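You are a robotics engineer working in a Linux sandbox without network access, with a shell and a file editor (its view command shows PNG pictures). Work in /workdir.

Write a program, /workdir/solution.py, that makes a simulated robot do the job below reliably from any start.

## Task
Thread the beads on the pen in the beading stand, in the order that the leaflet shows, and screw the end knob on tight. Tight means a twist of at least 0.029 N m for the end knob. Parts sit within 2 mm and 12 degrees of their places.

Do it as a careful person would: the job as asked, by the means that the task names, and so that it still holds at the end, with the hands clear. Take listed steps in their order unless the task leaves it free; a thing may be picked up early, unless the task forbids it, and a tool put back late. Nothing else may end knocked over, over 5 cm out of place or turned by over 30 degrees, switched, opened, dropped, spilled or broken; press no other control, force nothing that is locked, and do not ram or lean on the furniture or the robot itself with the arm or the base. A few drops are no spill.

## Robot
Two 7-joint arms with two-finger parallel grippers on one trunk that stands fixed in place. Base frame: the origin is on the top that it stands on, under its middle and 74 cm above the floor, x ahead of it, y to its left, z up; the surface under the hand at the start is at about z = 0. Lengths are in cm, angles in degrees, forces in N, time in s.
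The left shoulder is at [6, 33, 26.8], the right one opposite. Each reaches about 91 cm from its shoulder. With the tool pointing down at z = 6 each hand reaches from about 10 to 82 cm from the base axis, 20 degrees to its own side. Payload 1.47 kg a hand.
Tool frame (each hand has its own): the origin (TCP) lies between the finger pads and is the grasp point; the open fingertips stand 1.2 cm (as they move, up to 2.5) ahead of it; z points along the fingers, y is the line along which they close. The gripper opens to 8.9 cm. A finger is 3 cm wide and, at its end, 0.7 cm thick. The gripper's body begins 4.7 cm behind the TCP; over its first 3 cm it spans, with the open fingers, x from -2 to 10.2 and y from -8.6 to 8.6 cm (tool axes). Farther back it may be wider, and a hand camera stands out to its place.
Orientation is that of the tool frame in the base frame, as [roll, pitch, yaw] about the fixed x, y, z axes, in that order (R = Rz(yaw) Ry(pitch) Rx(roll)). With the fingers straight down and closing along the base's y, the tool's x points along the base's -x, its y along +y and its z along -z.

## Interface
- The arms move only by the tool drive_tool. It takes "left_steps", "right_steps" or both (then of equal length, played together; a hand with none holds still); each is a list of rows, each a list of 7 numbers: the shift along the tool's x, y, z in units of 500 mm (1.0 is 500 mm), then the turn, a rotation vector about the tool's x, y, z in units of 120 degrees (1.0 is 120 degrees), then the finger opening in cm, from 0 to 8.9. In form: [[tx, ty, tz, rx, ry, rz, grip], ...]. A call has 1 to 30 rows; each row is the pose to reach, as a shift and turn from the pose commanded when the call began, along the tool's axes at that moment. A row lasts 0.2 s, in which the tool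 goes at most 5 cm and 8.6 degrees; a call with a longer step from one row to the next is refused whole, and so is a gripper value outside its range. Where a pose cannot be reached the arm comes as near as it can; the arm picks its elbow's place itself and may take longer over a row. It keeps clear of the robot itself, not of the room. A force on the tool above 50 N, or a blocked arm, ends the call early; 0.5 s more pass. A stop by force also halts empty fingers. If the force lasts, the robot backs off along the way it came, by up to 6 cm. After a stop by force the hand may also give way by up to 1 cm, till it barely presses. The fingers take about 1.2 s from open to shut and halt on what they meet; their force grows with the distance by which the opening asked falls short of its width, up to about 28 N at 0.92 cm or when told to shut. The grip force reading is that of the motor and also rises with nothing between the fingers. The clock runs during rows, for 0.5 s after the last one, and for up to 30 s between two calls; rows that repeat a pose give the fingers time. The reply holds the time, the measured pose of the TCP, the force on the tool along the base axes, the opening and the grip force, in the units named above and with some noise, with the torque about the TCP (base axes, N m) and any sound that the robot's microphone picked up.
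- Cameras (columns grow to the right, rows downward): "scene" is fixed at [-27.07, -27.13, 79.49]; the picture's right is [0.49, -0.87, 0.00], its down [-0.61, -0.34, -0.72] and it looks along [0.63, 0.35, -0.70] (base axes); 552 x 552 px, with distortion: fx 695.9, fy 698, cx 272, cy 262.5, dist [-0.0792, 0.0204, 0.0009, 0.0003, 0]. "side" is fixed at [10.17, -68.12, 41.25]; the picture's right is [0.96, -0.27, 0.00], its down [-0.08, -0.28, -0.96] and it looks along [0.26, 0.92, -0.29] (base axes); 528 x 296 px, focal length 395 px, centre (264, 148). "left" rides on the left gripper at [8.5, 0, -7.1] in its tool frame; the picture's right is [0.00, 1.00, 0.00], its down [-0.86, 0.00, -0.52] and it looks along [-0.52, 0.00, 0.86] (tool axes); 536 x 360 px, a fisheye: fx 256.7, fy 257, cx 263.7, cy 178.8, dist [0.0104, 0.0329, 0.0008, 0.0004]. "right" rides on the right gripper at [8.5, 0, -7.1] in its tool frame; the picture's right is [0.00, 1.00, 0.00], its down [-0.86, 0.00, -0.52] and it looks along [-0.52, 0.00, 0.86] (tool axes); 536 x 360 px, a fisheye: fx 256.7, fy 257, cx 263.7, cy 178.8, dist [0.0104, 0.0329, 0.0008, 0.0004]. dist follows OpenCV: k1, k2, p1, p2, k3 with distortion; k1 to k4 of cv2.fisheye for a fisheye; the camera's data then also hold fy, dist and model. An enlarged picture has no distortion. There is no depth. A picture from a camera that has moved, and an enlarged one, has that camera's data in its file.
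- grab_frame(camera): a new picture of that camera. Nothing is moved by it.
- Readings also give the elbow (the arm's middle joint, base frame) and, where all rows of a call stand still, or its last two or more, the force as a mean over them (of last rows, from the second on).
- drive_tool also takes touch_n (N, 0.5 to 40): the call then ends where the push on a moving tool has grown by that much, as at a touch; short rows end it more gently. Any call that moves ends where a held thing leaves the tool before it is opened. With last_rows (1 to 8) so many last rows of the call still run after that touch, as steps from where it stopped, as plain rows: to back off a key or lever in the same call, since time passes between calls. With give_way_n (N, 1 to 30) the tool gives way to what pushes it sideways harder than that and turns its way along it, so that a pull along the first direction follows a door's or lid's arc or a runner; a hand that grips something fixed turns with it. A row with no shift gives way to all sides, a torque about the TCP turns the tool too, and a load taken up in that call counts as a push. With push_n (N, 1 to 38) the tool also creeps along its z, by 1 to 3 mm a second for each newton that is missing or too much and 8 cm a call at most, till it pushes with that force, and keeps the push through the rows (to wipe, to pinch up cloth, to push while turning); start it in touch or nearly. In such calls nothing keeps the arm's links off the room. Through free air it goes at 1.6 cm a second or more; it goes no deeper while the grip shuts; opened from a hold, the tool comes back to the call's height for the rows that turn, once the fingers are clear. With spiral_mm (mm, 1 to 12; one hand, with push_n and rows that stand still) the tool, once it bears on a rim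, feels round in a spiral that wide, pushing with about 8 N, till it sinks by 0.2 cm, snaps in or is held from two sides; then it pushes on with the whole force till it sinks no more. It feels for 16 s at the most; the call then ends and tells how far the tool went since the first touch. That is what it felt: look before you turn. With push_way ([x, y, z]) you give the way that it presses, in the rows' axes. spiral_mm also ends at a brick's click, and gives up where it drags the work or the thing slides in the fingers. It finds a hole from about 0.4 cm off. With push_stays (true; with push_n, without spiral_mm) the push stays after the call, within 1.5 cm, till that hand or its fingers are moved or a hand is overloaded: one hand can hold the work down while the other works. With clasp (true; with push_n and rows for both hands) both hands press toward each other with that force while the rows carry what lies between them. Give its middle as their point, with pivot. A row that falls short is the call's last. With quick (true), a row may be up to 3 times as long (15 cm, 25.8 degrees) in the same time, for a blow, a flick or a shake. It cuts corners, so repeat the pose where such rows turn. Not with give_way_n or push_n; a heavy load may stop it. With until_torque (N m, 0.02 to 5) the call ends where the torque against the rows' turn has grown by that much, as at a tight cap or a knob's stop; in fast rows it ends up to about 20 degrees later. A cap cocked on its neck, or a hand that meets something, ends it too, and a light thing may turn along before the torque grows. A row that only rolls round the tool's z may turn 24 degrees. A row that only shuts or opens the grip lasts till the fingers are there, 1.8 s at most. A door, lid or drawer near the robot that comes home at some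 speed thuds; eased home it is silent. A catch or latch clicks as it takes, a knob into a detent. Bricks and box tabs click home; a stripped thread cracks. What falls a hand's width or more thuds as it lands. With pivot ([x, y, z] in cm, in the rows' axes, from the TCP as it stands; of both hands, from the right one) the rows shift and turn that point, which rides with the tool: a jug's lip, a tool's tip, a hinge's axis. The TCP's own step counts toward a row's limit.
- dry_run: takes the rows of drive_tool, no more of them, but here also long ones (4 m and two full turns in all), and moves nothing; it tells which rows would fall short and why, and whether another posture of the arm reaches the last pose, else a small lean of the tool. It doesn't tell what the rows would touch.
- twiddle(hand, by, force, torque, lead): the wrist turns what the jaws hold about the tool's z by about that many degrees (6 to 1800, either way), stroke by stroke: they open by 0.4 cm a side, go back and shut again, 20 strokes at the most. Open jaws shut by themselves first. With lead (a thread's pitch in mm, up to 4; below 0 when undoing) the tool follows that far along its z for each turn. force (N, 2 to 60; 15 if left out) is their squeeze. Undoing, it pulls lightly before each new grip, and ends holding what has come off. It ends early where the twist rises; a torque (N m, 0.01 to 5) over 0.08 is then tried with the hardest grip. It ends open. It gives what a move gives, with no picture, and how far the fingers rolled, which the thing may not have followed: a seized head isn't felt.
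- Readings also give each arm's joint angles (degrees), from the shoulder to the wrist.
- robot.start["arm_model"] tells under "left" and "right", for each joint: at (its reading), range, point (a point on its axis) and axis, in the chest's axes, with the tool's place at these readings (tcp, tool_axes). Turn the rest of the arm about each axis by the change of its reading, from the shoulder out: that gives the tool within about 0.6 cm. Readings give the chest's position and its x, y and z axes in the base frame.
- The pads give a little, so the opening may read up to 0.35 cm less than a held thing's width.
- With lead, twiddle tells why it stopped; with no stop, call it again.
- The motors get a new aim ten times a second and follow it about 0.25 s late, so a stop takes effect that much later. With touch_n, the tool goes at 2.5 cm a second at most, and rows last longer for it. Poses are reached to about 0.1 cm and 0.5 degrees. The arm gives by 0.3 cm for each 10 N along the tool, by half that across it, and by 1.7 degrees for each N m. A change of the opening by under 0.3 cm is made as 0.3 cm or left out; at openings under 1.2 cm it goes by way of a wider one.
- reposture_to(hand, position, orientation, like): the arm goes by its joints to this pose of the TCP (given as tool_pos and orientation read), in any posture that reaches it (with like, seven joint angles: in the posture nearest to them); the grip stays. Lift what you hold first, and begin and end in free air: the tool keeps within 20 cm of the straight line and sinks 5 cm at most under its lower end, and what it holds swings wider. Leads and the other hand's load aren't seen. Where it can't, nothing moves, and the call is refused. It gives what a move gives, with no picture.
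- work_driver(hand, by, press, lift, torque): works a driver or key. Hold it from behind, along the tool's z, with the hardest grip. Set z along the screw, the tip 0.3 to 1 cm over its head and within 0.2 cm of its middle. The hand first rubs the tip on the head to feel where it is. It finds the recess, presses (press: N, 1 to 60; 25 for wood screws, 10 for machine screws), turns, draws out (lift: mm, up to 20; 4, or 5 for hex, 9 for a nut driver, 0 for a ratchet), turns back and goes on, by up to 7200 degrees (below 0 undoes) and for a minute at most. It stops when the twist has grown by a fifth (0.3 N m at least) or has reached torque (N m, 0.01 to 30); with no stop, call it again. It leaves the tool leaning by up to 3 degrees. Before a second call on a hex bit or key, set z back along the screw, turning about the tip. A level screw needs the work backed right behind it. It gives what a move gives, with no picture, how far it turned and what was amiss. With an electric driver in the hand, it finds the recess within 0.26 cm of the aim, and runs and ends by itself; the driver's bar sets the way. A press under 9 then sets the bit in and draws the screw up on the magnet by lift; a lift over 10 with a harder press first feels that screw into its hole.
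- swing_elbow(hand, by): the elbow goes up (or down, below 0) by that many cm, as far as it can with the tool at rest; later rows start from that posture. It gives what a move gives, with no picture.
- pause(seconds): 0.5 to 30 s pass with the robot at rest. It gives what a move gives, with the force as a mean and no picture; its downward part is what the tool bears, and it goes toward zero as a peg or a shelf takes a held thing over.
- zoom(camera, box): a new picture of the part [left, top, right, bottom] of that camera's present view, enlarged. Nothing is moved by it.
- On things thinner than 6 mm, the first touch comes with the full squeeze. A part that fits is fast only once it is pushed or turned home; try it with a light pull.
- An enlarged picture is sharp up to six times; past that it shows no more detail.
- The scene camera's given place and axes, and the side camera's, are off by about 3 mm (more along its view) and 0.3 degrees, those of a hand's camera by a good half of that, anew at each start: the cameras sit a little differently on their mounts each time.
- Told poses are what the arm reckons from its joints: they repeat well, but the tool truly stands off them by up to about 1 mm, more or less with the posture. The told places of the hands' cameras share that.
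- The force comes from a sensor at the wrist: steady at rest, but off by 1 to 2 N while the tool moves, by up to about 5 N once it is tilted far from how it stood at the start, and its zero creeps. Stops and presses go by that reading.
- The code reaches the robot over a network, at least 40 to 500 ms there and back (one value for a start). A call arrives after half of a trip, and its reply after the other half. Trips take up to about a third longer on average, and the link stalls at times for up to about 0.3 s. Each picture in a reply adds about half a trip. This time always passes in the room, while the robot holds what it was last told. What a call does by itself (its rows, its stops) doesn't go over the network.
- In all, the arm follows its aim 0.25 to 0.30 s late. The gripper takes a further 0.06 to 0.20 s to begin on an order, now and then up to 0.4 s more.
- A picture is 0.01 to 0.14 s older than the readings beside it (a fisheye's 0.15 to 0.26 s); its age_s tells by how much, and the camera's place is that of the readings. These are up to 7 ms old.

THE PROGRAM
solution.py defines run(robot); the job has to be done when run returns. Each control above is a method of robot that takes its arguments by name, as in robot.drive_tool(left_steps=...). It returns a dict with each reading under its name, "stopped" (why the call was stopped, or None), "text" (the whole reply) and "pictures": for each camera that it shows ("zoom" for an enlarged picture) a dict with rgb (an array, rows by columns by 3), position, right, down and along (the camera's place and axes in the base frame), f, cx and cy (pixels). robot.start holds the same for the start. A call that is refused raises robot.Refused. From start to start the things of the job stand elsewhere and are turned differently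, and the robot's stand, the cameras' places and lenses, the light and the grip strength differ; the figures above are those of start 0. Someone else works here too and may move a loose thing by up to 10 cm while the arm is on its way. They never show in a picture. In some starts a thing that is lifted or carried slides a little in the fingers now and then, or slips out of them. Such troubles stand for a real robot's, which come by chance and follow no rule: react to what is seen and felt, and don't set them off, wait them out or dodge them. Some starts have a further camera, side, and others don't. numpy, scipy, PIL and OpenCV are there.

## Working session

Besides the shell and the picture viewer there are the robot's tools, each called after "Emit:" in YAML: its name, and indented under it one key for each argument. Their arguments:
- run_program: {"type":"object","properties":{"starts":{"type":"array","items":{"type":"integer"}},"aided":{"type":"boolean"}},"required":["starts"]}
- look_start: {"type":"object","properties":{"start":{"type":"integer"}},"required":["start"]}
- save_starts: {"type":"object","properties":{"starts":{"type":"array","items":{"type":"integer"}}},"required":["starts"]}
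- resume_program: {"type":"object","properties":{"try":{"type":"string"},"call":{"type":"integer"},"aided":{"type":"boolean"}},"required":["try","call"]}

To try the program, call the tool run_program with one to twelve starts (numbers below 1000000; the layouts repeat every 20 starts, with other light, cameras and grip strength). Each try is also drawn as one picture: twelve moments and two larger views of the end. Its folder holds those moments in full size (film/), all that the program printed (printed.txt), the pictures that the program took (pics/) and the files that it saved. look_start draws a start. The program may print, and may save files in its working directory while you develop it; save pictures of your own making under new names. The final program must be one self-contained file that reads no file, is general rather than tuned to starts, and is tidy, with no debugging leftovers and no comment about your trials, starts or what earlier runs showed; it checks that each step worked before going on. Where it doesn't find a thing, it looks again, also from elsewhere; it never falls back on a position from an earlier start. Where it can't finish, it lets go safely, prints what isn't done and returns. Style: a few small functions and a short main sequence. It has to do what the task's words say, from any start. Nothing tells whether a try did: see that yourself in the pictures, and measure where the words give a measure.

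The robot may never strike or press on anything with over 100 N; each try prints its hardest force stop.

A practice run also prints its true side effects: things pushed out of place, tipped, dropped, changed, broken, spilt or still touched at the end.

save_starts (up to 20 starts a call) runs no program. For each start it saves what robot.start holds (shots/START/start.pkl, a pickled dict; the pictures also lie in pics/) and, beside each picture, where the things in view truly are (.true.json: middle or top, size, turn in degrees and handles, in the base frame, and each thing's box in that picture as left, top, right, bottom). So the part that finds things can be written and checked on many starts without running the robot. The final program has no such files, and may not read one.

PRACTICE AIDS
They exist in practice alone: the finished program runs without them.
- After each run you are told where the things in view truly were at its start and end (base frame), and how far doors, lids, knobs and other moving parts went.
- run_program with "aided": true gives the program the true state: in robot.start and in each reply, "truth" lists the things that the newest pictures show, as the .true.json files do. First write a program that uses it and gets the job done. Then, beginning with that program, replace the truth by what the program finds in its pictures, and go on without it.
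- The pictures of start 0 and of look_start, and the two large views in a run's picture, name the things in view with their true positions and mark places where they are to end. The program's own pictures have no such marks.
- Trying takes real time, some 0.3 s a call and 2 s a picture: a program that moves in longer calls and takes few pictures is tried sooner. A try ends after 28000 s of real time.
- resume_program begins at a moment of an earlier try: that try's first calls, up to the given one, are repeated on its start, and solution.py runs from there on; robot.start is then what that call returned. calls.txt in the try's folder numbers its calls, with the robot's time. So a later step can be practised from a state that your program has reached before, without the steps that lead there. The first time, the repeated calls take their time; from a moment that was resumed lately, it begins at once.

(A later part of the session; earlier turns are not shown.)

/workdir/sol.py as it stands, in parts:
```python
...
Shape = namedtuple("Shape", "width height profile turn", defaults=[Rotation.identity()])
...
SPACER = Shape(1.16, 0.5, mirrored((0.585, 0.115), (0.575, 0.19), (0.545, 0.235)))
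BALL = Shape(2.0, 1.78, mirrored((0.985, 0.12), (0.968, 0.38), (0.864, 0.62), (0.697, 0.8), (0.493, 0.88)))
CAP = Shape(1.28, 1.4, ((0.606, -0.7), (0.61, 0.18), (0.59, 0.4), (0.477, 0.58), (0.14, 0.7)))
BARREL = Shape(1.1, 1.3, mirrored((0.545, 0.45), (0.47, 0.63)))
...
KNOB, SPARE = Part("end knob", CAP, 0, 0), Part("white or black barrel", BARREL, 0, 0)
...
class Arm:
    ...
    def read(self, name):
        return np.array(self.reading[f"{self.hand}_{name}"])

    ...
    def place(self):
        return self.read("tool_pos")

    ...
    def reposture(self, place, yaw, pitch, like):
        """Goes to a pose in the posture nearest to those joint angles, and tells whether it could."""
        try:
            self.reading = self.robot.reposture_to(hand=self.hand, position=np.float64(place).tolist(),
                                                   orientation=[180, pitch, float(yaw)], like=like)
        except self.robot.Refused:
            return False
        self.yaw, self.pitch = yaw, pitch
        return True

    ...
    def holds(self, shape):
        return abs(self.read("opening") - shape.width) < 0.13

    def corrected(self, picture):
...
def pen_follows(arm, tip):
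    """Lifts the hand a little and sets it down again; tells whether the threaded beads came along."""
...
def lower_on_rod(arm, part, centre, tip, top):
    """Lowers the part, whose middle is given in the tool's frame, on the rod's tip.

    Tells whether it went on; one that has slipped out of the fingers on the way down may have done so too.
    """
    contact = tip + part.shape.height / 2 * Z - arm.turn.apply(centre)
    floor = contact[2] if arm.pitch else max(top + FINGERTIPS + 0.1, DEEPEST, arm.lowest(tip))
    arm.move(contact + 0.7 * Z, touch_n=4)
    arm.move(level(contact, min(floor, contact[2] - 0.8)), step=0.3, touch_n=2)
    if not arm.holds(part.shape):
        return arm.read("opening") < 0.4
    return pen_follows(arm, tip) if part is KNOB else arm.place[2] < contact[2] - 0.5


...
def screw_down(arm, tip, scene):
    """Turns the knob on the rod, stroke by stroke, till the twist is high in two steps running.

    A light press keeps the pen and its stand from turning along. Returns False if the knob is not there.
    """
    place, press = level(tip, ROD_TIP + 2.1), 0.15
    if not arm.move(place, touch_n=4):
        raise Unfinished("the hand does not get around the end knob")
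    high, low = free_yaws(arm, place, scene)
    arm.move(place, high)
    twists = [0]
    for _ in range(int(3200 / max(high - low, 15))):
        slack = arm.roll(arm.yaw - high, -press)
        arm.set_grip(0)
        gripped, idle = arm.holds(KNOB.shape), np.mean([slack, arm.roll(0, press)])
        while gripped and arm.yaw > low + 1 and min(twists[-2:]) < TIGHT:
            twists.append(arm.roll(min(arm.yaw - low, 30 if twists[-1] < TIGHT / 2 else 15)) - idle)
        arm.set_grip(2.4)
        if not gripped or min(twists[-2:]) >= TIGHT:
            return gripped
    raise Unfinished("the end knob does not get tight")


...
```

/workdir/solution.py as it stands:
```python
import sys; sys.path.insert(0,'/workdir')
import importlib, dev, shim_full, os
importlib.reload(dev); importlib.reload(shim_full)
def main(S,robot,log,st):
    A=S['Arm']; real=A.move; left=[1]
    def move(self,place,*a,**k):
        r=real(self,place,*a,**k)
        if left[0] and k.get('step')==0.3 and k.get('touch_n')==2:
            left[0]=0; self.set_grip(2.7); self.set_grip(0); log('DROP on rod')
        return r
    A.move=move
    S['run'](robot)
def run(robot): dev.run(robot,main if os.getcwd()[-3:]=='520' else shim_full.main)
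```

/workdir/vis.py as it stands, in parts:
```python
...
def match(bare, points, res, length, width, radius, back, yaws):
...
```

```bash
cd /workdir && sed -n 296,336p runs/039_start502/log.txt | cut -c1-230; echo; sed -n 416,430p runs/039_start502/log.txt | cut -c1-230; echo ---038; grep -n "pink ball" runs/038_start502/log.txt | head; sed -n 296,345p runs/038_start502/log.txt | grep -E "drive|pick|seen_in" | cut -c1-200
```

```text
  hover  [28.72  7.77  4.  ]  = True
    #170 drive l t315.8 [25.73, 5.05, 13.16] [-180.0, 0.1, -48.0] F [0.1, 0.3, -0.4] Tz 0.01 op 3.44 j [ 40 -17  15 151   6  46   2]  
    pic z/043_inspect ([28.72  7.77  3.09] 45)
    #172 drive l t318.5 [31.66, 10.47, 13.21] [-180.0, 0.0, -48.0] F [-0.2, 0.5, -1.0] Tz 0.01 op 3.44 j [ 34 -17   7 151   3  46  -9]  
    pic z/044_inspect ([28.72  7.77  3.09] 45)
    #174 drive l t320.9 [28.73, 7.77, 13.26] [-180.0, 0.0, -48.0] F [-0.2, 0.1, -0.5] Tz 0.01 op 3.44 j [ 37 -17  11 151   5  46  -4]  
  fit_shape ( ) BALL [28.72  7.77  3.09] (0.700 0.700 0.700) = (0.666 [28.66  7.61  3.13])
  inspect  pink ball [28.72  7.77  3.09] = [28.66  7.61  3.09]
    #175 drive l t322.9 [28.73, 7.59, 13.17] [-180.0, 0.0, -48.0] F [0.0, 0.1, -0.6] Tz 0.0 op 3.44 j [ 37 -17  12 151   5  46  -3]  
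    #176 drive l t326.6 [28.59, 7.61, 6.97] [-180.0, 0.0, -48.0] F [-0.1, 0.0, -0.3] Tz 0.01 op 3.44 j [ 36  -7  13 155   3  32  -2]  
    #177 drive l t329.2 [28.69, 7.6, 3.99] [-180.0, 0.0, -48.0] F [0.0, -0.2, -0.2] Tz 0.01 op 3.44 j [ 35  -1  13 156   1  26   0]  
    #178 drive l t331.0 [28.69, 7.59, 4.01] [-180.0, 0.0, -48.0] F [-0.1, -0.3, -0.3] Tz 0.0 op 1.89 j [ 35  -1  13 156   1  26   0]  
  grasp  [28.66  7.61  4.  ] = True
    #179 drive l t333.3 [28.7, 7.65, 6.05] [-180.0, 0.0, -48.0] F [-0.2, -0.1, -0.4] Tz 0.0 op 1.89 j [ 36  -5  13 155   2  30  -2]  
    #180 drive l t335.6 [28.65, 7.64, 23.97] [-180.0, 0.0, -48.0] F [-0.1, 0.1, -0.7] Tz 0.01 op 1.85 j [ 38 -26   9 140   4  66  -4]  
  pick  pink ball  = ([-0.03  0.01  0.92] 0)
set_on_rod>  pink ball ([-0.03  0.01  0.92] 0) 11.850 
  reachable  [ 28.   28.   13.2 -12.8   0. ]  = True
    #182 drive l t338.6 [27.91, 28.03, 23.91] [179.8, -0.2, -12.3] F [0.0, -0.4, -0.3] Tz 0.01 op 1.85 j [ 18 -53  -4 156  -3  77   4]  
  hover  [28.  28.  13.2]  = True
    #183 drive l t340.2 [27.05, 24.07, 24.04] [-179.8, -0.1, -12.9] F [-0.1, 0.3, -0.4] Tz 0.01 op 1.85 j [ 22 -52   1 155   0  77  10]  
    pic z/045_find_tip ([28. 28. 16.] 45)
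    #185 drive l t343.0 [28.94, 31.98, 23.92] [179.7, 0.3, -12.9] F [-0.4, 0.0, -0.2] Tz 0.01 op 1.85 j [ 16 -52 -10 155  -8  77  -2]  
    pic z/046_find_tip ([28. 28. 16.] 45)
    #187 drive l t345.5 [28.01, 27.95, 23.99] [-179.8, -0.2, -12.9] F [-0.2, -0.3, -0.3] Tz 0.01 op 1.85 j [ 19 -53  -4 156  -4  77   4]  
  fit_shape ( ) ROD [28. 28. 17.] (1 1 0.700) = (0.606 [28.02 27.44 16.95])
  fit_shape () ROD [28.02 27.44 16.95] (0.060 0.060 0) = (0.636 [28.02 27.45 16.95])
  fit_shape () ROD [28.02 27.44 16.95] (0.060 0.060 0) = (0.615 [28.04 27.44 16.95])
  find_tip  11.850  = [28.02 27.44 17.  ]
  reachable  [  28.25   -6.2     3.5  -120.42   -0.  ]  = True
    #189 drive l t351.5 [28.25, -6.24, 24.1] [179.8, 0.0, -120.3] F [-0.3, 0.2, -0.5] Tz 0.01 op 1.85 j [ 53  -4   7 119   1  65 -60]  
  hover  [28.25 -6.2   3.5 ]  -0.000 -48.000 = True
    #190 drive l t353.0 [28.25, -6.19, 23.97] [179.8, 0.0, -120.2] F [-0.2, 0.0, -0.1] Tz 0.01 op 1.85 j [ 53  -4   7 119   1  65 -60]  
    #191 drive l t354.5 [28.36, -6.2, 23.99] [-179.7, 0.2, -120.7] F [-0.4, -0.2, -0.4] Tz 0.01 op 1.85 j [ 53  -4   7 120   0  64 -60]  
    #192 drive l t363.9 [28.14, -6.25, 3.49] [-180.0, -0.5, -120.2] F [-0.3, 0.0, -0.2] Tz 0.01 op 1.85 j [ 56  16   4 133  -1  31 -59]  
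    #193 drive l t365.6 [28.14, -6.26, 3.48] [-180.0, -0.5, -120.2] F [-0.1, -0.1, -0.4] Tz 0.01 op 2.88 j [ 56  16   4 133  -1  31 -59]  
    #194 drive l t368.1 [28.11, -6.31, 24.05] [-179.8, 0.2, -120.7] F [-0.3, 0.1, -0.6] Tz 0.01 op 2.88 j [ 54  -4   6 119   0  65 -60]  
  let_go  = None
  put_aside   3.500 = [28.25 -6.2   1.5 ]
  set_on_rod  pink ball ([-0.03  0.01  0.92] 0) 11.850  = None
pick>  pink ball 

  inspect_stray  pink ball [28.25 -6.02  1.  ]  = ([28.36 -6.23  0.89] 0 0)
  reachable  [ 28.36  -6.23   2.54 -60.31   0.  ]  = True
    #249 drive l t466.8 [28.38, -6.27, 23.99] [-179.9, -0.3, -60.1] F [-0.1, 0.0, -0.1] Tz 0.0 op 2.88 j [ 39  -4  20 119   2  64  -1]  
    #250 drive l t475.5 [28.29, -6.09, 5.54] [179.7, 0.1, -60.2] F [0.1, -0.2, -0.4] Tz 0.0 op 2.88 j [ 40  14  20 132  -8  35   6]  
    #251 drive l t478.1 [28.4, -6.26, 2.55] [-179.7, 0.3, -60.7] F [-0.1, 0.0, -0.1] Tz 0.01 op 2.88 j [ 42  19  18 132 -12  31   8]  
    #252 drive l t480.0 [28.4, -6.26, 2.57] [-179.7, 0.3, -60.7] F [-0.1, 0.1, 0.0] Tz 0.0 op 2.04 j [ 42  19  18 132 -12  31   8]  
  grasp  [28.36 -6.23  2.54] = True
    #253 drive l t482.4 [28.37, -6.3, 4.6] [-179.9, -0.2, -60.2] F [-0.2, -0.2, -0.6] Tz 0.0 op 2.04 j [ 41  16  19 132  -9  33   7]  
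    #254 drive l t484.7 [28.43, -6.27, 23.98] [-180.0, 0.0, -60.2] F [0.0, 0.1, -0.4] Tz 0.0 op 2.04 j [ 38  -4  22 119   2  65  -1]  
  pick  pink ball  = ([-0.04  0.02  1.68] 0)
set_on_rod>  pink ball ([-0.04  0.02  1.68] 0) 11.850 
  reachable  [ 28.   28.   13.2 -12.8   0. ]  = True
    #256 drive l t487.4 [28.2, 11.84, 23.91] [179.7, 0.2, -35.2] F [0.1, 0.3, -0.4] Tz 0.01 op 0.0 j [ 33 -34   9 145   6  68   3] STOP stopped in row 5 (left hand): the held thing left the tool; the commanded pose is now the meas
  reachable  [ 28.   28.   13.2 -27.8   0. ]  = True
    #258 drive l t490.2 [28.0, 27.99, 23.99] [180.0, 0.0, -27.9] F [0.0, -0.2, -0.2] Tz 0.0 op 0.0 j [ 21 -53  -6 156  -5  78  -9]  
---038
17:  read_leaflet   = (green disc gold spacer blue disc gold spacer pink ball gold spacer purple disc gold spacer red disc)
281:thread>  pink ball 11.850 
282:pick>  pink ball 
292:  likely_places  pink ball  = ([28.78  7.81  3.09] [16.41 -4.21  3.09] [19.94 -6.78  3.09] [30.45 11.25  3.09])
303:  inspect  pink ball [28.78  7.81  3.09] = [28.68  7.65  3.09]
311:  pick  pink ball  = ([-0.    0.03  0.88] 0)
312:set_on_rod>  pink ball ([-0.    0.03  0.88] 0) 11.850 
327:  seen_in_hand  pink ball ([-0.    0.03  0.88] 0) = [-0.02  0.07  0.88]
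330:  lower_on_rod  pink ball [-0.02  0.07  0.88] [28.06 27.45 17.  ] 11.850 = True
334:  set_on_rod  pink ball ([-0.    0.03  0.88] 0) 11.850  = [28.06 27.45 17.  ]
    #170 drive l t319.5 [25.78, 5.11, 13.23] [179.8, 0.3, -47.7] F [-0.3, 0.0, -0.3] Tz 0.01 op 3.36 j [ 40 -17  15 151   6  46   2]  
    #172 drive l t322.3 [31.83, 10.43, 13.21] [-179.9, -0.2, -47.8] F [-0.2, -0.3, -0.2] Tz 0.0 op 3.36 j [ 34 -16   7 151   3  45  -9]  
    #174 drive l t324.8 [28.77, 7.84, 13.22] [179.9, 0.1, -48.4] F [0.0, 0.0, -0.3] Tz 0.01 op 3.36 j [ 37 -17  11 151   5  46  -4]  
    #175 drive l t326.8 [28.63, 7.66, 13.21] [179.9, 0.1, -47.9] F [-0.4, 0.2, -0.4] Tz 0.0 op 3.36 j [ 37 -17  11 151   5  46  -3]  
    #176 drive l t330.6 [28.7, 7.61, 6.99] [-179.8, -0.2, -47.4] F [0.0, 0.0, -0.5] Tz 0.01 op 3.36 j [ 36  -7  13 155   3  32  -1]  
    #177 drive l t333.0 [28.69, 7.68, 3.94] [-179.8, -0.1, -47.9] F [0.0, 0.0, 0.0] Tz 0.01 op 3.36 j [ 35  -1  13 156   0  25   0]  
    #178 drive l t335.0 [28.71, 7.67, 3.97] [179.8, 0.2, -47.9] F [-0.1, 0.1, -0.2] Tz 0.01 op 1.89 j [ 35  -1  13 155   1  26  -1]  
    #179 drive l t337.3 [28.74, 7.7, 5.95] [-179.8, -0.1, -47.9] F [-0.1, 0.0, -0.3] Tz 0.0 op 1.89 j [ 36  -5  13 155   2  30  -1]  
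    #180 drive l t339.6 [28.69, 7.71, 24.08] [179.9, -0.2, -48.0] F [0.1, -0.3, -0.5] Tz 0.01 op 1.89 j [ 38 -26   9 140   4  66  -4]  
  pick  pink ball  = ([-0.    0.03  0.88] 0)
    #182 drive l t342.5 [27.99, 28.03, 24.0] [-179.8, 0.0, -12.8] F [-0.4, -0.6, -0.2] Tz 0.0 op 1.89 j [ 18 -53  -4 156  -4  77   4]  
    #183 drive l t344.2 [27.12, 24.09, 23.98] [179.9, 0.0, -12.8] F [-0.4, -0.1, 0.1] Tz 0.01 op 1.89 j [ 22 -52   0 155   0  77  10]  
    #185 drive l t347.0 [28.93, 31.94, 23.98] [179.9, 0.0, -12.8] F [-0.1, -0.2, -0.6] Tz 0.01 op 1.89 j [ 16 -53 -10 155  -8  77  -1]  
    #187 drive l t349.5 [27.99, 27.97, 23.98] [-179.9, 0.0, -12.8] F [-0.4, -0.1, -0.5] Tz 0.01 op 1.89 j [ 19 -53  -4 156  -4  77   4]  
    pic z/047_seen_in_hand ([27.98 27.94 23.1 ] 40)
  seen_in_hand  pink ball ([-0.    0.03  0.88] 0) = [-0.02  0.07  0.88]
    #189 drive l t353.9 [28.04, 27.51, 19.48] [-179.9, 0.0, -12.8] F [-0.5, 0.1, -0.7] Tz 0.01 op 1.89 j [ 19 -52  -4 162  -4  69   5]  
    #190 drive l t358.7 [28.11, 27.47, 14.49] [-179.9, 0.0, -12.8] F [-0.3, 0.1, -0.3] Tz 0.01 op 1.89 j [ 18 -48  -5 169  -4  59   5]  
    #191 drive l t360.3 [28.12, 27.47, 14.51] [-179.9, 0.0, -12.8] F [-0.4, -0.3, -0.2] Tz 0.01 op 3.19 j [ 18 -48  -5 169  -4  59   5]  
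    #192 drive l t362.2 [28.12, 27.57, 23.93] [-179.9, -0.1, -12.8] F [0.2, 0.1, -0.7] Tz 0.01 op 3.19 j [ 19 -52  -4 155  -4  77   5]  
    #193 drive l t363.6 [28.08, 27.47, 24.05] [179.6, -0.1, -12.8] F [0.2, 0.2, -0.6] Tz 0.01 op 3.19 j [ 20 -52  -4 155  -3  77   5]  
    #194 drive l t365.1 [28.08, 27.38, 20.95] [-180.0, 0.5, -12.9] F [-0.3, 0.0, -0.2] Tz 0.01 op 3.19 j [ 19 -51  -4 160  -4  72   5]  
pick>  gold spacer 
    #196 drive l t367.4 [28.09, 27.44, 24.02] [-179.9, -0.1, -12.8] F [-0.1, -0.1, -0.3] Tz 0.01 op 3.19 j [ 19 -52  -4 155  -3  77   5]  
    #197 drive l t370.1 [35.5, 11.46, 41.06] [-179.9, 0.0, -12.8] F [-0.6, -0.1, -0.5] Tz 0.01 op 3.19 j [ 23 -20  10 106   3  93  20]  
```

```bash
cd /workdir && cat > t40.py <<'E'
import re,glob,collections,numpy as np
D=collections.defaultdict(list); C=collections.defaultdict(list)
for f in sorted(glob.glob('runs/0[23]*/log.txt')):
    L=open(f).read().split('\n'); part=None; ops=[]; last=None; state=None
    for l in L:
        m=re.search(r' op ([\d.]+) ',l)
        if m: last=float(m[1])
        m2=re.match(r'\s+pick  (\w+ \w+)  = \(\[(.*?)\] (\S+)\)',l)
        if m2: part=m2[1]; ops=[last]; state=(float(m2[2].split()[2]),m2[3])
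        elif part and m:
            ops.append(last)
        elif part and ('lower_on_rod' in l or 'put_aside' in l or 'DROP' in l or l.startswith('  set_on_rod')):
            if 'lower_on_rod' in l:
                k=(part.split()[1],'peg' if (state[1]=='0' and (state[0]<1.2 if 'ball' in part else state[0]<1.75)) else 'stray')
                D[k].append((min(ops),max(ops),f))
            part=None
for k,v in sorted(D.items()):
    a=np.array([x[:2] for x in v]); print(k,len(v),'min pct',np.percentile(a[:,0],[0,1,5,50]).round(2),'max pct',np.percentile(a[:,1],[50,95,99,100]).round(2),'drift>0.02:',(a[:,1]-a[:,0]>0.025).sum())
    print('   ',sorted(collections.Counter(a[:,0]).items()))
E
python3 t40.py | sed 's/np.float64//g'; grep -l "left the tool" runs/0[23]*/log.txt | tr '\n' ' '
```

```text
('ball', 'peg') 44 min pct [1.87 1.87 1.88 1.96] max pct [1.96 2.   2.01 2.01] drift>0.02: 4
    [((1.87), 2), ((1.88), 8), ((1.89), 5), ((1.91), 1), ((1.92), 3), ((1.95), 3), ((1.96), 7), ((1.97), 1), ((1.98), 2), ((1.99), 4), ((2.0), 6), ((2.01), 2)]
('ball', 'stray') 10 min pct [1.86 1.86 1.87 1.91] max pct [1.94 2.08 2.08 2.08] drift>0.02: 2
    [((1.86), 1), ((1.89), 3), ((1.91), 2), ((1.93), 1), ((1.94), 1), ((2.04), 1), ((2.08), 1)]
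('disc', 'peg') 180 min pct [1.39 1.4  1.4  1.48] max pct [1.48 1.52 1.53 1.54] drift>0.02: 22
    [((1.39), 2), ((1.4), 19), ((1.41), 16), ((1.43), 8), ((1.44), 17), ((1.45), 6), ((1.47), 12), ((1.48), 34), ((1.49), 10), ((1.5), 2), ((1.51), 24), ((1.52), 27), ((1.53), 2), ((1.54), 1)]
('disc', 'stray') 9 min pct [1.43 1.43 1.43 1.44] max pct [1.44 1.56 1.56 1.56] drift>0.02: 0
    [((1.43), 4), ((1.44), 1), ((1.48), 2), ((1.55), 1), ((1.56), 1)]
('knob', 'peg') 28 min pct [1.2  1.2  1.2  1.25] max pct [1.27 1.33 1.33 1.33] drift>0.02: 5
    [((1.2), 5), ((1.21), 1), ((1.22), 1), ((1.23), 3), ((1.24), 3), ((1.25), 4), ((1.27), 1), ((1.31), 1), ((1.32), 7), ((1.33), 2)]
('knob', 'stray') 23 min pct [1.19 1.19 1.19 1.2 ] max pct [1.23 1.32 1.38 1.4 ] drift>0.02: 5
    [((1.19), 3), ((1.2), 9), ((1.21), 3), ((1.23), 1), ((1.24), 3), ((1.32), 3), ((1.4), 1)]
('spacer', 'peg') 182 min pct [1.1  1.11 1.11 1.17] max pct [1.19 1.21 1.22 1.22] drift>0.02: 14
    [((1.1), 1), ((1.11), 9), ((1.12), 55), ((1.15), 16), ((1.16), 9), ((1.17), 5), ((1.19), 13), ((1.2), 52), ((1.21), 16), ((1.22), 6)]
('spacer', 'stray') 7 min pct [1.11 1.11 1.11 1.12] max pct [1.12 1.23 1.24 1.24] drift>0.02: 0
    [((1.11), 2), ((1.12), 2), ((1.16), 1), ((1.21), 1), ((1.24), 1)]
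runs/026_start126/log.txt runs/027_start205/log.txt runs/030_start214/log.txt runs/031_start210/log.txt runs/031_start211/log.txt runs/033_start305/log.txt runs/038_start502/log.txt runs/038_start507/log.txt runs/039_start502/log.txt 
```

```bash
cd /workdir && python3 - <<'E'
s=open('sol.py').read()
def rep(a,b):
    global s
    assert s.count(a)==1,a
    s=s.replace(a,b)
rep('BALL = Shape(2.0, 1.78','BALL = Shape(1.96, 1.78')
rep('CAP = Shape(1.28, 1.4','CAP = Shape(1.26, 1.4')
rep('''        return abs(self.read("opening") - shape.width) < 0.13
''','''        return abs(self.read("opening") / shape.width - 1) < 0.1

    def is_empty(self):
        return self.read("opening") < 0.4
''')
rep('''    if not arm.holds(part.shape):
        return arm.read("opening") < 0.4
    return pen_follows(arm, tip) if part is KNOB else arm.place[2] < contact[2] - 0.5
''','''    return arm.is_empty() or (pen_follows(arm, tip) if part is KNOB else arm.place[2] < contact[2] - 0.5)
''')
rep('''        if not arm.holds(part.shape):
            break
''','''        if arm.is_empty():
            break
''')
rep('''gripped, idle = arm.holds(KNOB.shape), np.mean''','''gripped, idle = not arm.is_empty(), np.mean''')
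open('sol.py','w').write(s)
E
grep -n "holds\|is_empty\|\.width" sol.py; python3 - <<'E'
import re,glob
# slides seen in the hand for parts taken from pegs
n=0
for f in sorted(glob.glob('/workdir/runs/0[23]*/log.txt')):
    for l in open(f):
        m=re.match(r'\s+seen_in_hand  (\w+ \w+) \(\[(.*?)\] 0\) = \[(.*?)\]',l)
        if m:
            a=list(map(float,m[2].split()));b=list(map(float,m[3].split())); n+=1
            if max(abs(x-y) for x,y in zip(a,b))>0.18: print(f[14:27],m[1],a,b)
print(n)
E
for f in runs/026_start126 runs/027_start205 runs/030_start214 runs/031_start210 runs/031_start211 runs/033_start305 runs/038_start507; do echo $f; grep -E "^  pick |left the tool|DROP" $f/log.txt | grep -B1 "left the tool" | cut -c1-130; done
```

```text
172:    box = np.maximum(abs(x * cos + y * sin) - outline.length, abs(y * cos - x * sin) - outline.width)
340:    def holds(self, shape):
341:        return abs(self.read("opening") / shape.width - 1) < 0.1
343:    def is_empty(self):
549:        middle = level(guess, floor + (shape.width if tilt else shape.height) / 2)
604:    arm.set_grip(part.shape.width + 1.4)
607:        if grasp(arm, level(centre, height)) and arm.holds(part.shape):
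609:        arm.set_grip(part.shape.width + 1.4)
616:    side = part.shape.width / 2 + 0.8
660:    arm.set_grip(part.shape.width + 0.9)
666:            if upright is not None and arm.holds(part.shape):
670:            arm.set_grip(part.shape.width + 0.9)
725:    return arm.is_empty() or (pen_follows(arm, tip) if part is KNOB else arm.place[2] < contact[2] - 0.5)
735:        if arm.is_empty():
742:            arm.set_grip(part.shape.width + 1.2)
797:        gripped, idle = not arm.is_empty(), np.mean([slack, arm.roll(0, press)])
036_start406/ red disc [-0.02, -0.05, 1.4] [-0.15, -0.01, 1.15]
037_start126/ purple disc [-0.04, -0.04, 1.45] [-0.09, 0.09, 1.13]
037_start416/ gold spacer [-0.02, 0.08, 1.51] [0.01, -0.13, 1.51]
038_start506/ gold spacer [0.0, -0.01, 2.26] [0.04, 0.0, 2.54]
445
runs/026_start126
  pick  end knob  = [-0.02  0.08  1.93]
    #315 drive l t574.8 [28.09, 22.04, 24.62] [179.7, -0.2, -24.1] F [0.2, -0.5, 0.2] Tz 0.02 op 0.0 j [ 17 -48   7 152   6  76  -
runs/027_start205
  pick  end knob  = [-0.02 -0.01  1.94]
    #348 drive r t491.1 [24.86, 18.69, 23.96] [-179.7, 0.2, 106.9] F [0.1, -0.5, -0.1] Tz 0.01 op 0.0 j [ 58  16  14  96  -4  70 -
runs/030_start214
  pick  end knob  = ([-0.71  0.1   2.81] 24.000)
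    #112 drive l t195.3 [23.96, 7.21, 23.92] [-179.8, 1.0, -61.8] F [-0.5, 0.2, -0.3] Tz 0.0 op 0.0 j [ 40 -31  13 143   7  69 -13
runs/031_start210
DROP gold spacer [13.57  3.17 24.04] -50
    #134 drive l t231.6 [17.13, 4.97, 19.03] [-179.8, -0.2, -52.8] F [-0.5, -0.1, -0.2] Tz -0.02 op 0.0 j [ 44 -34  22 152  14  61
runs/031_start211
DROP end knob [26.3   8.68 24.04] -47
    #602 drive l t923.6 [26.83, -15.38, 3.61] [-180.0, -0.1, -142.8] F [0.9, -0.5, 0.3] Tz 0.0 op 0.0 j [ 41  30  27 115 -21  40 -
runs/033_start305
DROP end knob [23.98 19.6  23.99] -21
    #527 drive r t718.8 [18.47, 13.94, 23.95] [179.7, 0.0, 59.8] F [0.3, 0.1, -0.6] Tz 0.0 op 0.0 j [ 51   3  25 112  -2  66  17] 
    #1064 drive l t1574.2 [10.29, 2.99, 9.9] [179.7, 12.0, 7.1] F [-0.9, 0.2, -0.5] Tz -0.01 op 0.0 j [119 -26 -47 160 -11  41  90
runs/038_start507
DROP end knob [38.4  11.   24.07] -43
    #544 drive l t743.3 [24.77, 2.18, 12.76] [-179.9, -0.2, -28.8] F [0.5, 0.2, 0.4] Tz 0.01 op 0.0 j [ 60 -12  -2 148  -1  44  31
```

```bash
cd /workdir && cp sol.py solution.py && python3 -m pyflakes solution.py 2>&1 | head; awk 'length>120' solution.py | wc -l; python3 -c "import solution"
```

```text
python3.13: No module named pyflakes
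0
```

Emit:
run_program:
  starts: [600,601,602,603,604,605,606,607,608,609]

```text
start 600: the program ran to its end; ended at 827 s after 512 calls; force stops 0; side effects: none; picture: runs/040_start600/film.png
truly, at the start (base frame, cm): beadable pen middle [23.0, 22.5, 9.2], turned -90.0 degrees; disc bead middle [24.7, -1.2, 2.6], turned 107.0 degrees; spacer bead middle [16.6, 9.5, 2.5], turned 107.0 degrees; disc bead middle [21.6, -6.6, 2.6], turned 107.0 degrees; spacer bead middle [17.9, 5.4, 2.5], turned 107.0 degrees; glitter ball bead middle [22.3, 6.8, 3.1], turned 107.0 degrees; spacer bead middle [19.1, 1.4, 2.5], turned 107.0 degrees; disc bead middle [27.2, -9.2, 2.6], turned 107.0 degrees; spacer bead middle [20.4, -2.6, 2.5], turned 107.0 degrees; disc bead middle [22.8, -10.6, 2.6], turned 107.0 degrees; end knob middle [21.0, 10.8, 2.9], turned 107.0 degrees; beading leaflet middle [51.8, 26.1, 13.3], turned -96.0 degrees; barrel bead middle [26.0, -5.2, 2.9], turned 107.0 degrees; folded purple t-shirt middle [43.0, -28.0, 3.1], turned -89.0 degrees; beading stand middle [23.0, 22.5, 2.6], turned -90.0 degrees; folded purple t-shirt middle [44.0, -27.5, 1.0], turned -91.0 degrees
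truly, at the end (base frame, cm): beadable pen middle [23.0, 22.5, 9.2], turned -96.0 degrees; disc bead middle [23.0, 22.5, 9.8], turned 120.0 degrees; spacer bead middle [23.0, 22.5, 10.4], turned 166.0 degrees; disc bead middle [23.0, 22.5, 11.0], turned 135.0 degrees; spacer bead middle [23.0, 22.5, 11.6], turned 83.0 degrees; glitter ball bead middle [23.0, 22.5, 12.8], turned 128.0 degrees; spacer bead middle [23.1, 22.5, 14.0], turned 114.0 degrees; disc bead middle [23.1, 22.5, 14.6], turned 119.0 degrees; spacer bead middle [23.1, 22.5, 15.2], turned 129.0 degrees; disc bead middle [23.1, 22.5, 15.8], turned 116.0 degrees; end knob middle [23.0, 22.5, 16.9], turned 78.0 degrees; beading stand middle [23.0, 22.5, 2.6], turned -90.0 degrees; barrel bead middle [23.8, 2.9, 2.9], turned 107.0 degrees; beading leaflet middle [51.8, 26.1, 13.3], turned -96.0 degrees; bead board middle [22.2, 0.2, 1.3], turned -73.0 degrees; barrel bead middle [26.2, -5.1, 2.9], turned 107.0 degrees
The beads are threaded and the end knob is tight.

start 601: the program ran to its end; ended at 750 s after 538 calls; force stops 0; side effects: none; picture: runs/040_start601/film.png
truly, at the start (base frame, cm): beadable pen middle [18.0, 22.5, 9.2], turned -90.0 degrees; disc bead middle [15.8, -1.3, 2.6], turned 76.0 degrees; spacer bead middle [14.4, 12.0, 2.5], turned 76.0 degrees; disc bead middle [10.3, -4.3, 2.6], turned 76.0 degrees; spacer bead middle [13.4, 8.0, 2.5], turned 76.0 degrees; glitter ball bead middle [17.8, 6.9, 3.1], turned 76.0 degrees; spacer bead middle [12.3, 3.9, 2.5], turned 76.0 degrees; disc bead middle [13.8, -9.5, 2.6], turned 76.0 degrees; spacer bead middle [11.3, -0.2, 2.5], turned 76.0 degrees; disc bead middle [9.3, -8.3, 2.6], turned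 76.0 degrees; end knob middle [18.8, 10.9, 2.9], turned 76.0 degrees; beading leaflet middle [42.7, 11.2, 13.3], turned -69.0 degrees; folded purple t-shirt middle [38.0, -28.0, 3.1], turned -89.0 degrees; folded purple t-shirt middle [39.0, -27.6, 1.0], turned -91.0 degrees; beading stand middle [18.0, 22.5, 2.6], turned -90.0 degrees; barrel bead middle [16.8, 2.8, 2.9], turned 76.0 degrees
truly, at the end (base frame, cm): beadable pen middle [18.0, 22.5, 9.2], turned -97.0 degrees; disc bead middle [18.0, 22.5, 9.8], turned 35.0 degrees; spacer bead middle [18.0, 22.5, 10.4], turned 48.0 degrees; disc bead middle [18.0, 22.5, 11.0], turned 79.0 degrees; spacer bead middle [18.0, 22.5, 11.6], turned 3.0 degrees; glitter ball bead middle [18.0, 22.5, 12.8], turned -10.0 degrees; spacer bead middle [18.0, 22.5, 14.0], turned 31.0 degrees; disc bead middle [18.0, 22.5, 14.6], turned 59.0 degrees; spacer bead middle [18.0, 22.5, 15.2], turned 36.0 degrees; disc bead middle [18.0, 22.5, 15.8], turned 69.0 degrees; end knob middle [18.0, 22.5, 16.9], turned -44.0 degrees; beading stand middle [18.0, 22.5, 2.6], turned -90.0 degrees; barrel bead middle [16.8, 2.8, 2.9], turned 76.0 degrees; beading leaflet middle [42.7, 11.2, 13.3], turned -69.0 degrees; bead board middle [14.1, 1.4, 1.3], turned -104.0 degrees; barrel bead middle [14.8, -5.3, 2.9], turned 76.0 degrees
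The beads are threaded and the end knob is tight.

start 602: the program ran to its end; ended at 666 s after 531 calls; force stops 0; side effects: none; picture: runs/040_start602/film.png
truly, at the start (base frame, cm): beadable pen middle [28.0, 27.5, 9.2], turned -90.0 degrees; disc bead middle [24.4, 0.4, 2.6], turned 59.0 degrees; spacer bead middle [26.8, 13.6, 2.5], turned 59.0 degrees; disc bead middle [18.3, -0.9, 2.6], turned 59.0 degrees; spacer bead middle [24.7, 10.0, 2.5], turned 59.0 degrees; glitter ball bead middle [28.6, 7.7, 3.1], turned 59.0 degrees; spacer bead middle [22.5, 6.4, 2.5], turned 59.0 degrees; disc bead middle [20.1, -6.8, 2.6], turned 59.0 degrees; spacer bead middle [20.4, 2.8, 2.5], turned 59.0 degrees; disc bead middle [16.1, -4.5, 2.6], turned 59.0 degrees; end knob middle [30.8, 11.3, 2.9], turned 59.0 degrees; beading leaflet middle [55.5, 20.4, 13.3], turned -82.0 degrees; barrel bead middle [22.2, -3.2, 2.9], turned 59.0 degrees; barrel bead middle [26.5, 4.0, 2.9], turned 59.0 degrees; folded purple t-shirt middle [48.0, -23.0, 3.1], turned -89.0 degrees; beading stand middle [28.0, 27.5, 2.6], turned -90.0 degrees
truly, at the end (base frame, cm): beadable pen middle [28.0, 27.5, 9.2], turned -96.0 degrees; disc bead middle [28.1, 27.5, 9.8], turned 89.0 degrees; spacer bead middle [28.0, 27.6, 10.4], turned 102.0 degrees; disc bead middle [28.1, 27.5, 11.0], turned 63.0 degrees; spacer bead middle [28.0, 27.6, 11.6], turned 88.0 degrees; glitter ball bead middle [28.1, 27.5, 12.8], turned 95.0 degrees; spacer bead middle [28.0, 27.5, 14.0], turned 86.0 degrees; disc bead middle [28.1, 27.5, 14.6], turned 105.0 degrees; spacer bead middle [28.0, 27.5, 15.2], turned 84.0 degrees; disc bead middle [28.1, 27.5, 15.8],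 turned 66.0 degrees; end knob middle [28.0, 27.5, 16.9], turned 37.0 degrees; beading stand middle [28.0, 27.5, 2.6], turned -90.0 degrees; beading leaflet middle [55.5, 20.4, 13.3], turned -82.0 degrees; barrel bead middle [26.5, 4.0, 2.9], turned 59.0 degrees; bead board middle [23.5, 3.4, 1.3], turned -120.0 degrees; barrel bead middle [22.2, -3.2, 2.9], turned 59.0 degrees
The beads are threaded and the end knob is tight.

start 603: the program ran to its end; ended at 711 s after 517 calls; force stops 0; side effects: none; picture: runs/040_start603/film.png
truly, at the start (base frame, cm): beadable pen middle [28.0, 17.5, 9.2], turned -90.0 degrees; disc bead middle [26.2, -7.4, 2.6], turned 99.0 degrees; spacer bead middle [19.8, 4.3, 2.5], turned 99.0 degrees; disc bead middle [22.3, -12.3, 2.6], turned 99.0 degrees; spacer bead middle [20.4, 0.2, 2.5], turned 99.0 degrees; glitter ball bead middle [25.0, 0.9, 3.1], turned 99.0 degrees; spacer bead middle [21.1, -4.0, 2.5], turned 99.0 degrees; disc bead middle [27.5, -15.7, 2.6], turned 99.0 degrees; spacer bead middle [21.7, -8.1, 2.5], turned 99.0 degrees; disc bead middle [22.9, -16.4, 2.6], turned 99.0 degrees; end knob middle [24.4, 5.0, 2.9], turned 99.0 degrees; beading leaflet middle [55.1, 17.2, 13.3], turned -94.0 degrees; barrel bead middle [26.9, -11.6, 2.9], turned 99.0 degrees; barrel bead middle [25.6, -3.3, 2.9], turned 99.0 degrees; folded purple t-shirt middle [48.0, -33.0, 3.1], turned -89.0 degrees; bead board middle [23.7, -5.7, 1.3], turned -81.0 degrees
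truly, at the end (base frame, cm): beadable pen middle [28.0, 17.5, 9.2], turned -97.0 degrees; disc bead middle [28.0, 17.5, 9.8], turned 116.0 degrees; spacer bead middle [28.0, 17.5, 10.4], turned 134.0 degrees; disc bead middle [28.0, 17.5, 11.0], turned 118.0 degrees; spacer bead middle [28.1, 17.5, 11.6], turned 109.0 degrees; glitter ball bead middle [28.0, 17.5, 12.8], turned 115.0 degrees; spacer bead middle [28.0, 17.5, 14.0], turned 107.0 degrees; disc bead middle [28.0, 17.5, 14.6], turned 112.0 degrees; spacer bead middle [28.0, 17.5, 15.2], turned 103.0 degrees; disc bead middle [28.0, 17.5, 15.8], turned 114.0 degrees; end knob middle [28.0, 17.5, 16.9], turned 70.0 degrees; beading stand middle [28.0, 17.5, 2.6], turned -90.0 degrees; beading leaflet middle [55.1, 17.2, 13.3], turned -94.0 degrees; barrel bead middle [25.7, -3.2, 2.9], turned 99.0 degrees; bead board middle [23.8, -5.7, 1.3], turned -81.0 degrees; barrel bead middle [27.0, -11.5, 2.9], turned 99.0 degrees
The beads are threaded and the end knob is tight.

start 604: the program ran to its end; ended at 824 s after 625 calls; force stops 0; side effects: none; picture: runs/040_start604/film.png
truly, at the start (base frame, cm): beadable pen middle [18.0, 27.5, 9.2], turned -90.0 degrees; disc bead middle [18.0, 1.7, 2.6], turned 60.0 degrees; spacer bead middle [20.3, 14.9, 2.5], turned 60.0 degrees; disc bead middle [11.9, 0.4, 2.6], turned 60.0 degrees; spacer bead middle [18.2, 11.3, 2.5], turned 60.0 degrees; glitter ball bead middle [22.2, 9.0, 3.1], turned 60.0 degrees; spacer bead middle [16.1, 7.6, 2.5], turned 60.0 degrees; disc bead middle [13.8, -5.6, 2.6], turned 60.0 degrees; spacer bead middle [14.0, 4.0, 2.5], turned 60.0 degrees; disc bead middle [9.8, -3.3, 2.6], turned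 60.0 degrees; end knob middle [24.3, 12.6, 2.9], turned 60.0 degrees; beading leaflet middle [46.4, 15.6, 13.3], turned -90.0 degrees; beading stand middle [18.0, 27.5, 2.6], turned -90.0 degrees; folded purple t-shirt middle [38.0, -23.0, 3.1], turned -89.0 degrees; folded purple t-shirt middle [39.0, -22.6, 1.0], turned -91.0 degrees; purple t-shirt middle [37.3, 68.9, 3.4], its own corners (two of the hem, then the upper outer ends) [[35.8, 64.5, 0.1], [35.4, 70.0, 0.1], [35.4, 78.8, 0.1], [42.5, 64.4, 0.1]], the middle of its top edge [37.5, 71.9, 5.7], 19% lying open
truly, at the end (base frame, cm): beadable pen middle [18.0, 27.5, 9.2], turned -96.0 degrees; disc bead middle [18.0, 27.5, 9.8], turned 3.0 degrees; spacer bead middle [18.0, 27.5, 10.4], turned -10.0 degrees; disc bead middle [18.0, 27.5, 11.0], turned 30.0 degrees; spacer bead middle [18.0, 27.5, 11.6], turned -43.0 degrees; glitter ball bead middle [18.0, 27.5, 12.8], turned -58.0 degrees; spacer bead middle [18.0, 27.5, 14.0], turned -34.0 degrees; disc bead middle [18.0, 27.5, 14.6], turned 33.0 degrees; spacer bead middle [18.0, 27.5, 15.2], turned -15.0 degrees; disc bead middle [18.0, 27.5, 15.8], turned -18.0 degrees; end knob middle [18.0, 27.5, 16.9], turned -85.0 degrees; beading stand middle [18.0, 27.5, 2.6], turned -90.0 degrees; barrel bead middle [20.1, 5.3, 2.9], turned 60.0 degrees; beading leaflet middle [46.4, 15.6, 13.3], turned -90.0 degrees; bead board middle [17.1, 4.7, 1.3], turned -120.0 degrees; barrel bead middle [15.9, -1.9, 2.9], turned 60.0 degrees
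The beads are threaded and the end knob is tight.

start 605: the program ran to its end; ended at 811 s after 622 calls; force stops 0; side effects: none; picture: runs/040_start605/film.png
truly, at the start (base frame, cm): beadable pen middle [18.0, 27.5, 9.2], turned -90.0 degrees; disc bead middle [24.7, 2.2, 2.6], turned 76.0 degrees; spacer bead middle [23.3, 15.5, 2.5], turned 76.0 degrees; disc bead middle [19.2, -0.8, 2.6], turned 76.0 degrees; spacer bead middle [22.3, 11.4, 2.5], turned 76.0 degrees; glitter ball bead middle [26.7, 10.3, 3.1], turned 76.0 degrees; spacer bead middle [21.2, 7.4, 2.5], turned 76.0 degrees; disc bead middle [22.6, -6.0, 2.6], turned 76.0 degrees; spacer bead middle [20.2, 3.3, 2.5], turned 76.0 degrees; disc bead middle [18.1, -4.8, 2.6], turned 76.0 degrees; end knob middle [27.8, 14.4, 2.9], turned 76.0 degrees; beading leaflet middle [42.7, 28.9, 13.3], turned -90.0 degrees; folded purple t-shirt middle [38.0, -23.0, 3.1], turned -89.0 degrees; folded purple t-shirt middle [39.0, -22.5, 1.0], turned -91.0 degrees; beading stand middle [18.0, 27.5, 2.6], turned -90.0 degrees; barrel bead middle [25.7, 6.2, 2.9], turned 76.0 degrees
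truly, at the end (base frame, cm): beadable pen middle [18.0, 27.5, 9.2], turned -97.0 degrees; disc bead middle [18.0, 27.5, 9.8], turned -14.0 degrees; spacer bead middle [18.0, 27.6, 10.4], turned -23.0 degrees; disc bead middle [18.0, 27.6, 11.0], turned 2.0 degrees; spacer bead middle [18.0, 27.6, 11.6], turned -22.0 degrees; glitter ball bead middle [18.0, 27.6, 12.8], turned -104.0 degrees; spacer bead middle [18.0, 27.6, 14.0], turned -22.0 degrees; disc bead middle [18.0, 27.6, 14.6], turned -6.0 degrees; spacer bead middle [18.0, 27.6, 15.2], turned -22.0 degrees; disc bead middle [18.0, 27.6, 15.8], turned 22.0 degrees; end knob middle [18.0, 27.5, 16.9], turned -143.0 degrees; beading stand middle [18.0, 27.5, 2.6], turned -90.0 degrees; beading leaflet middle [42.7, 28.9, 13.3], turned -90.0 degrees; barrel bead middle [25.7, 6.2, 2.9], turned 76.0 degrees; bead board middle [22.9, 4.8, 1.3], turned -104.0 degrees; barrel bead middle [23.6, -1.9, 2.9], turned 76.0 degrees
The beads are threaded and the end knob is tight.

start 606: the program ran to its end; ended at 730 s after 514 calls; force stops 0; side effects: none; picture: runs/040_start606/film.png
truly, at the start (base frame, cm): beadable pen middle [28.0, 22.5, 9.2], turned -90.0 degrees; disc bead middle [33.2, -1.3, 2.6], turned 99.0 degrees; spacer bead middle [26.7, 10.4, 2.5], turned 99.0 degrees; disc bead middle [29.2, -6.2, 2.6], turned 99.0 degrees; spacer bead middle [27.4, 6.3, 2.5], turned 99.0 degrees; glitter ball bead middle [31.9, 7.0, 3.1], turned 99.0 degrees; spacer bead middle [28.0, 2.1, 2.5], turned 99.0 degrees; disc bead middle [34.4, -9.7, 2.6], turned 99.0 degrees; spacer bead middle [28.6, -2.0, 2.5], turned 99.0 degrees; disc bead middle [29.9, -10.3, 2.6], turned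 99.0 degrees; end knob middle [31.3, 11.1, 2.9], turned 99.0 degrees; barrel bead middle [33.8, -5.5, 2.9], turned 99.0 degrees; beading leaflet middle [55.9, 20.4, 13.3], turned -86.0 degrees; barrel bead middle [32.5, 2.8, 2.9], turned 99.0 degrees; folded purple t-shirt middle [48.0, -27.9, 3.1], turned -89.0 degrees; beading stand middle [28.0, 22.5, 2.6], turned -90.0 degrees
truly, at the end (base frame, cm): beadable pen middle [28.0, 22.5, 9.2], turned -97.0 degrees; disc bead middle [28.0, 22.5, 9.8], turned 138.0 degrees; spacer bead middle [28.0, 22.5, 10.4], turned 112.0 degrees; disc bead middle [28.0, 22.5, 11.0], turned 126.0 degrees; spacer bead middle [28.0, 22.5, 11.6], turned 126.0 degrees; glitter ball bead middle [28.0, 22.6, 12.8], turned 117.0 degrees; spacer bead middle [28.0, 22.5, 14.0], turned 122.0 degrees; disc bead middle [28.0, 22.5, 14.6], turned 123.0 degrees; spacer bead middle [28.0, 22.5, 15.2], turned 114.0 degrees; disc bead middle [28.0, 22.5, 15.8], turned 113.0 degrees; end knob middle [28.0, 22.5, 16.9], turned 65.0 degrees; beading stand middle [28.0, 22.5, 2.6], turned -90.0 degrees; barrel bead middle [32.6, 2.9, 2.9], turned 99.0 degrees; beading leaflet middle [55.9, 20.4, 13.3], turned -86.0 degrees; bead board middle [30.6, 0.5, 1.3], turned -81.0 degrees; barrel bead middle [33.8, -5.4, 2.9], turned 99.0 degrees
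The beads are threaded and the end knob is tight.

start 607: the program ran to its end; ended at 898 s after 541 calls; force stops 0; side effects: none; picture: runs/040_start607/film.png
truly, at the start (base frame, cm): beadable pen middle [28.0, 22.5, 9.2], turned -90.0 degrees; disc bead middle [34.7, -3.5, 2.6], turned 71.0 degrees; spacer bead middle [34.4, 9.9, 2.5], turned 71.0 degrees; disc bead middle [28.9, -5.9, 2.6], turned 71.0 degrees; spacer bead middle [33.0, 6.0, 2.5], turned 71.0 degrees; glitter ball bead middle [37.4, 4.5, 3.1], turned 71.0 degrees; spacer bead middle [31.7, 2.0, 2.5], turned 71.0 degrees; disc bead middle [31.9, -11.4, 2.6], turned 71.0 degrees; spacer bead middle [30.3, -2.0, 2.5], turned 71.0 degrees; disc bead middle [27.6, -9.9, 2.6], turned 71.0 degrees; end knob middle [38.7, 8.5, 2.9], turned 71.0 degrees; folded purple t-shirt middle [48.0, -27.9, 3.1], turned -89.0 degrees; folded purple t-shirt middle [49.0, -27.5, 1.0], turned -91.0 degrees; barrel bead middle [33.3, -7.4, 2.9], turned 71.0 degrees; beading leaflet middle [56.6, 17.9, 13.3], turned -98.0 degrees; barrel bead middle [36.0, 0.5, 2.9], turned 71.0 degrees
truly, at the end (base frame, cm): beadable pen middle [28.0, 22.5, 9.2], turned -96.0 degrees; disc bead middle [28.0, 22.6, 9.8], turned 81.0 degrees; spacer bead middle [28.0, 22.5, 10.4], turned 90.0 degrees; disc bead middle [28.0, 22.5, 11.0], turned 97.0 degrees; spacer bead middle [28.0, 22.5, 11.6], turned 73.0 degrees; glitter ball bead middle [28.0, 22.5, 12.8], turned 118.0 degrees; spacer bead middle [28.0, 22.5, 14.0], turned 72.0 degrees; disc bead middle [28.0, 22.5, 14.6], turned 95.0 degrees; spacer bead middle [28.0, 22.5, 15.2], turned 80.0 degrees; disc bead middle [28.0, 22.5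, 15.8], turned 99.0 degrees; end knob middle [28.0, 22.5, 16.9], turned 52.0 degrees; beading stand middle [28.0, 22.5, 2.6], turned -90.0 degrees; beading leaflet middle [56.6, 17.9, 13.3], turned -98.0 degrees; barrel bead middle [35.9, 0.5, 2.9], turned 71.0 degrees; bead board middle [33.1, -0.7, 1.3], turned -109.0 degrees; barrel bead middle [33.3, -7.4, 2.9], turned 71.0 degrees
The beads are threaded and the end knob is tight.

start 608: the program ran to its end; ended at 715 s after 513 calls; force stops 0; side effects: none; picture: runs/040_start608/film.png
truly, at the start (base frame, cm): beadable pen middle [18.0, 12.5, 9.2], turned -90.0 degrees; disc bead middle [21.7, -8.7, 2.6], turned 120.0 degrees; spacer bead middle [11.5, 0.0, 2.5], turned 120.0 degrees; disc bead middle [19.8, -14.6, 2.6], turned 120.0 degrees; spacer bead middle [13.5, -3.7, 2.5], turned 120.0 degrees; glitter ball bead middle [17.5, -1.4, 3.1], turned 120.0 degrees; spacer bead middle [15.6, -7.3, 2.5], turned 120.0 degrees; disc bead middle [25.9, -16.0, 2.6], turned 120.0 degrees; spacer bead middle [17.7, -11.0, 2.5], turned 120.0 degrees; disc bead middle [21.9, -18.2, 2.6], turned 120.0 degrees; end knob middle [15.4, 2.3, 2.9], turned 120.0 degrees; folded purple t-shirt middle [38.0, -38.0, 3.1], turned -89.0 degrees; folded purple t-shirt middle [39.0, -37.5, 1.0], turned -91.0 degrees; beading leaflet middle [44.9, 1.6, 13.3], turned -93.0 degrees; barrel bead middle [23.8, -12.3, 2.9], turned 120.0 degrees; barrel bead middle [19.6, -5.0, 2.9], turned 120.0 degrees
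truly, at the end (base frame, cm): beadable pen middle [18.1, 12.5, 9.2], turned -97.0 degrees; disc bead middle [18.0, 12.5, 9.8], turned 135.0 degrees; spacer bead middle [18.1, 12.5, 10.4], turned 52.0 degrees; disc bead middle [18.1, 12.5, 11.0], turned 142.0 degrees; spacer bead middle [18.1, 12.4, 11.6], turned 77.0 degrees; glitter ball bead middle [18.0, 12.5, 12.8], turned 46.0 degrees; spacer bead middle [18.1, 12.5, 14.0], turned 83.0 degrees; disc bead middle [18.1, 12.5, 14.6], turned 126.0 degrees; spacer bead middle [18.0, 12.5, 15.2], turned 125.0 degrees; disc bead middle [18.0, 12.5, 15.8], turned 131.0 degrees; end knob middle [18.1, 12.5, 16.9], turned -40.0 degrees; beading stand middle [18.1, 12.5, 2.6], turned -91.0 degrees; barrel bead middle [19.6, -5.1, 2.9], turned 120.0 degrees; beading leaflet middle [44.9, 1.6, 13.3], turned -93.0 degrees; bead board middle [18.6, -8.1, 1.3], turned -60.0 degrees; barrel bead middle [23.8, -12.4, 2.9], turned 120.0 degrees
The beads are threaded and the end knob is tight.

start 609: the program ran to its end; ended at 923 s after 718 calls; force stops 0; side effects: none; picture: runs/040_start609/film.png
truly, at the start (base frame, cm): beadable pen middle [18.0, 17.5, 9.2], turned -90.0 degrees; disc bead middle [22.0, -5.5, 2.6], turned 97.0 degrees; spacer bead middle [16.0, 6.5, 2.5], turned 97.0 degrees; disc bead middle [17.9, -10.2, 2.6], turned 97.0 degrees; spacer bead middle [16.5, 2.3, 2.5], turned 97.0 degrees; glitter ball bead middle [21.1, 2.8, 3.1], turned 97.0 degrees; spacer bead middle [17.0, -1.9, 2.5], turned 97.0 degrees; disc bead middle [23.0, -13.8, 2.6], turned 97.0 degrees; spacer bead middle [17.4, -6.0, 2.5], turned 97.0 degrees; disc bead middle [18.4, -14.4, 2.6],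 turned 97.0 degrees; end knob middle [20.6, 7.0, 2.9], turned 97.0 degrees; beading leaflet middle [46.3, 5.4, 13.3], turned -97.0 degrees; folded purple t-shirt middle [38.0, -33.0, 3.1], turned -89.0 degrees; folded purple t-shirt middle [39.0, -32.5, 1.0], turned -91.0 degrees; barrel bead middle [21.5, -1.3, 2.9], turned 97.0 degrees; barrel bead middle [22.5, -9.7, 2.9], turned 97.0 degrees
truly, at the end (base frame, cm): beadable pen middle [18.0, 17.5, 9.2], turned -97.0 degrees; disc bead middle [18.0, 17.5, 9.8], turned 86.0 degrees; spacer bead middle [18.0, 17.5, 10.4], turned 29.0 degrees; disc bead middle [18.0, 17.5, 11.0], turned 108.0 degrees; spacer bead middle [18.0, 17.5, 11.6], turned 38.0 degrees; glitter ball bead middle [18.0, 17.5, 12.8], turned 100.0 degrees; spacer bead middle [18.0, 17.5, 14.0], turned 54.0 degrees; disc bead middle [18.0, 17.5, 14.6], turned 98.0 degrees; spacer bead middle [18.0, 17.5, 15.2], turned 98.0 degrees; disc bead middle [18.0, 17.5, 15.8], turned 96.0 degrees; end knob middle [18.0, 17.5, 16.9], turned -38.0 degrees; beading stand middle [18.0, 17.5, 2.6], turned -90.0 degrees; barrel bead middle [21.6, -1.3, 2.9], turned 97.0 degrees; bead board middle [19.5, -3.7, 1.3], turned -83.0 degrees; beading leaflet middle [46.3, 5.4, 13.3], turned -97.0 degrees; barrel bead middle [22.5, -9.7, 2.9], turned 97.0 degrees
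The beads are threaded and the end knob is tight.
```

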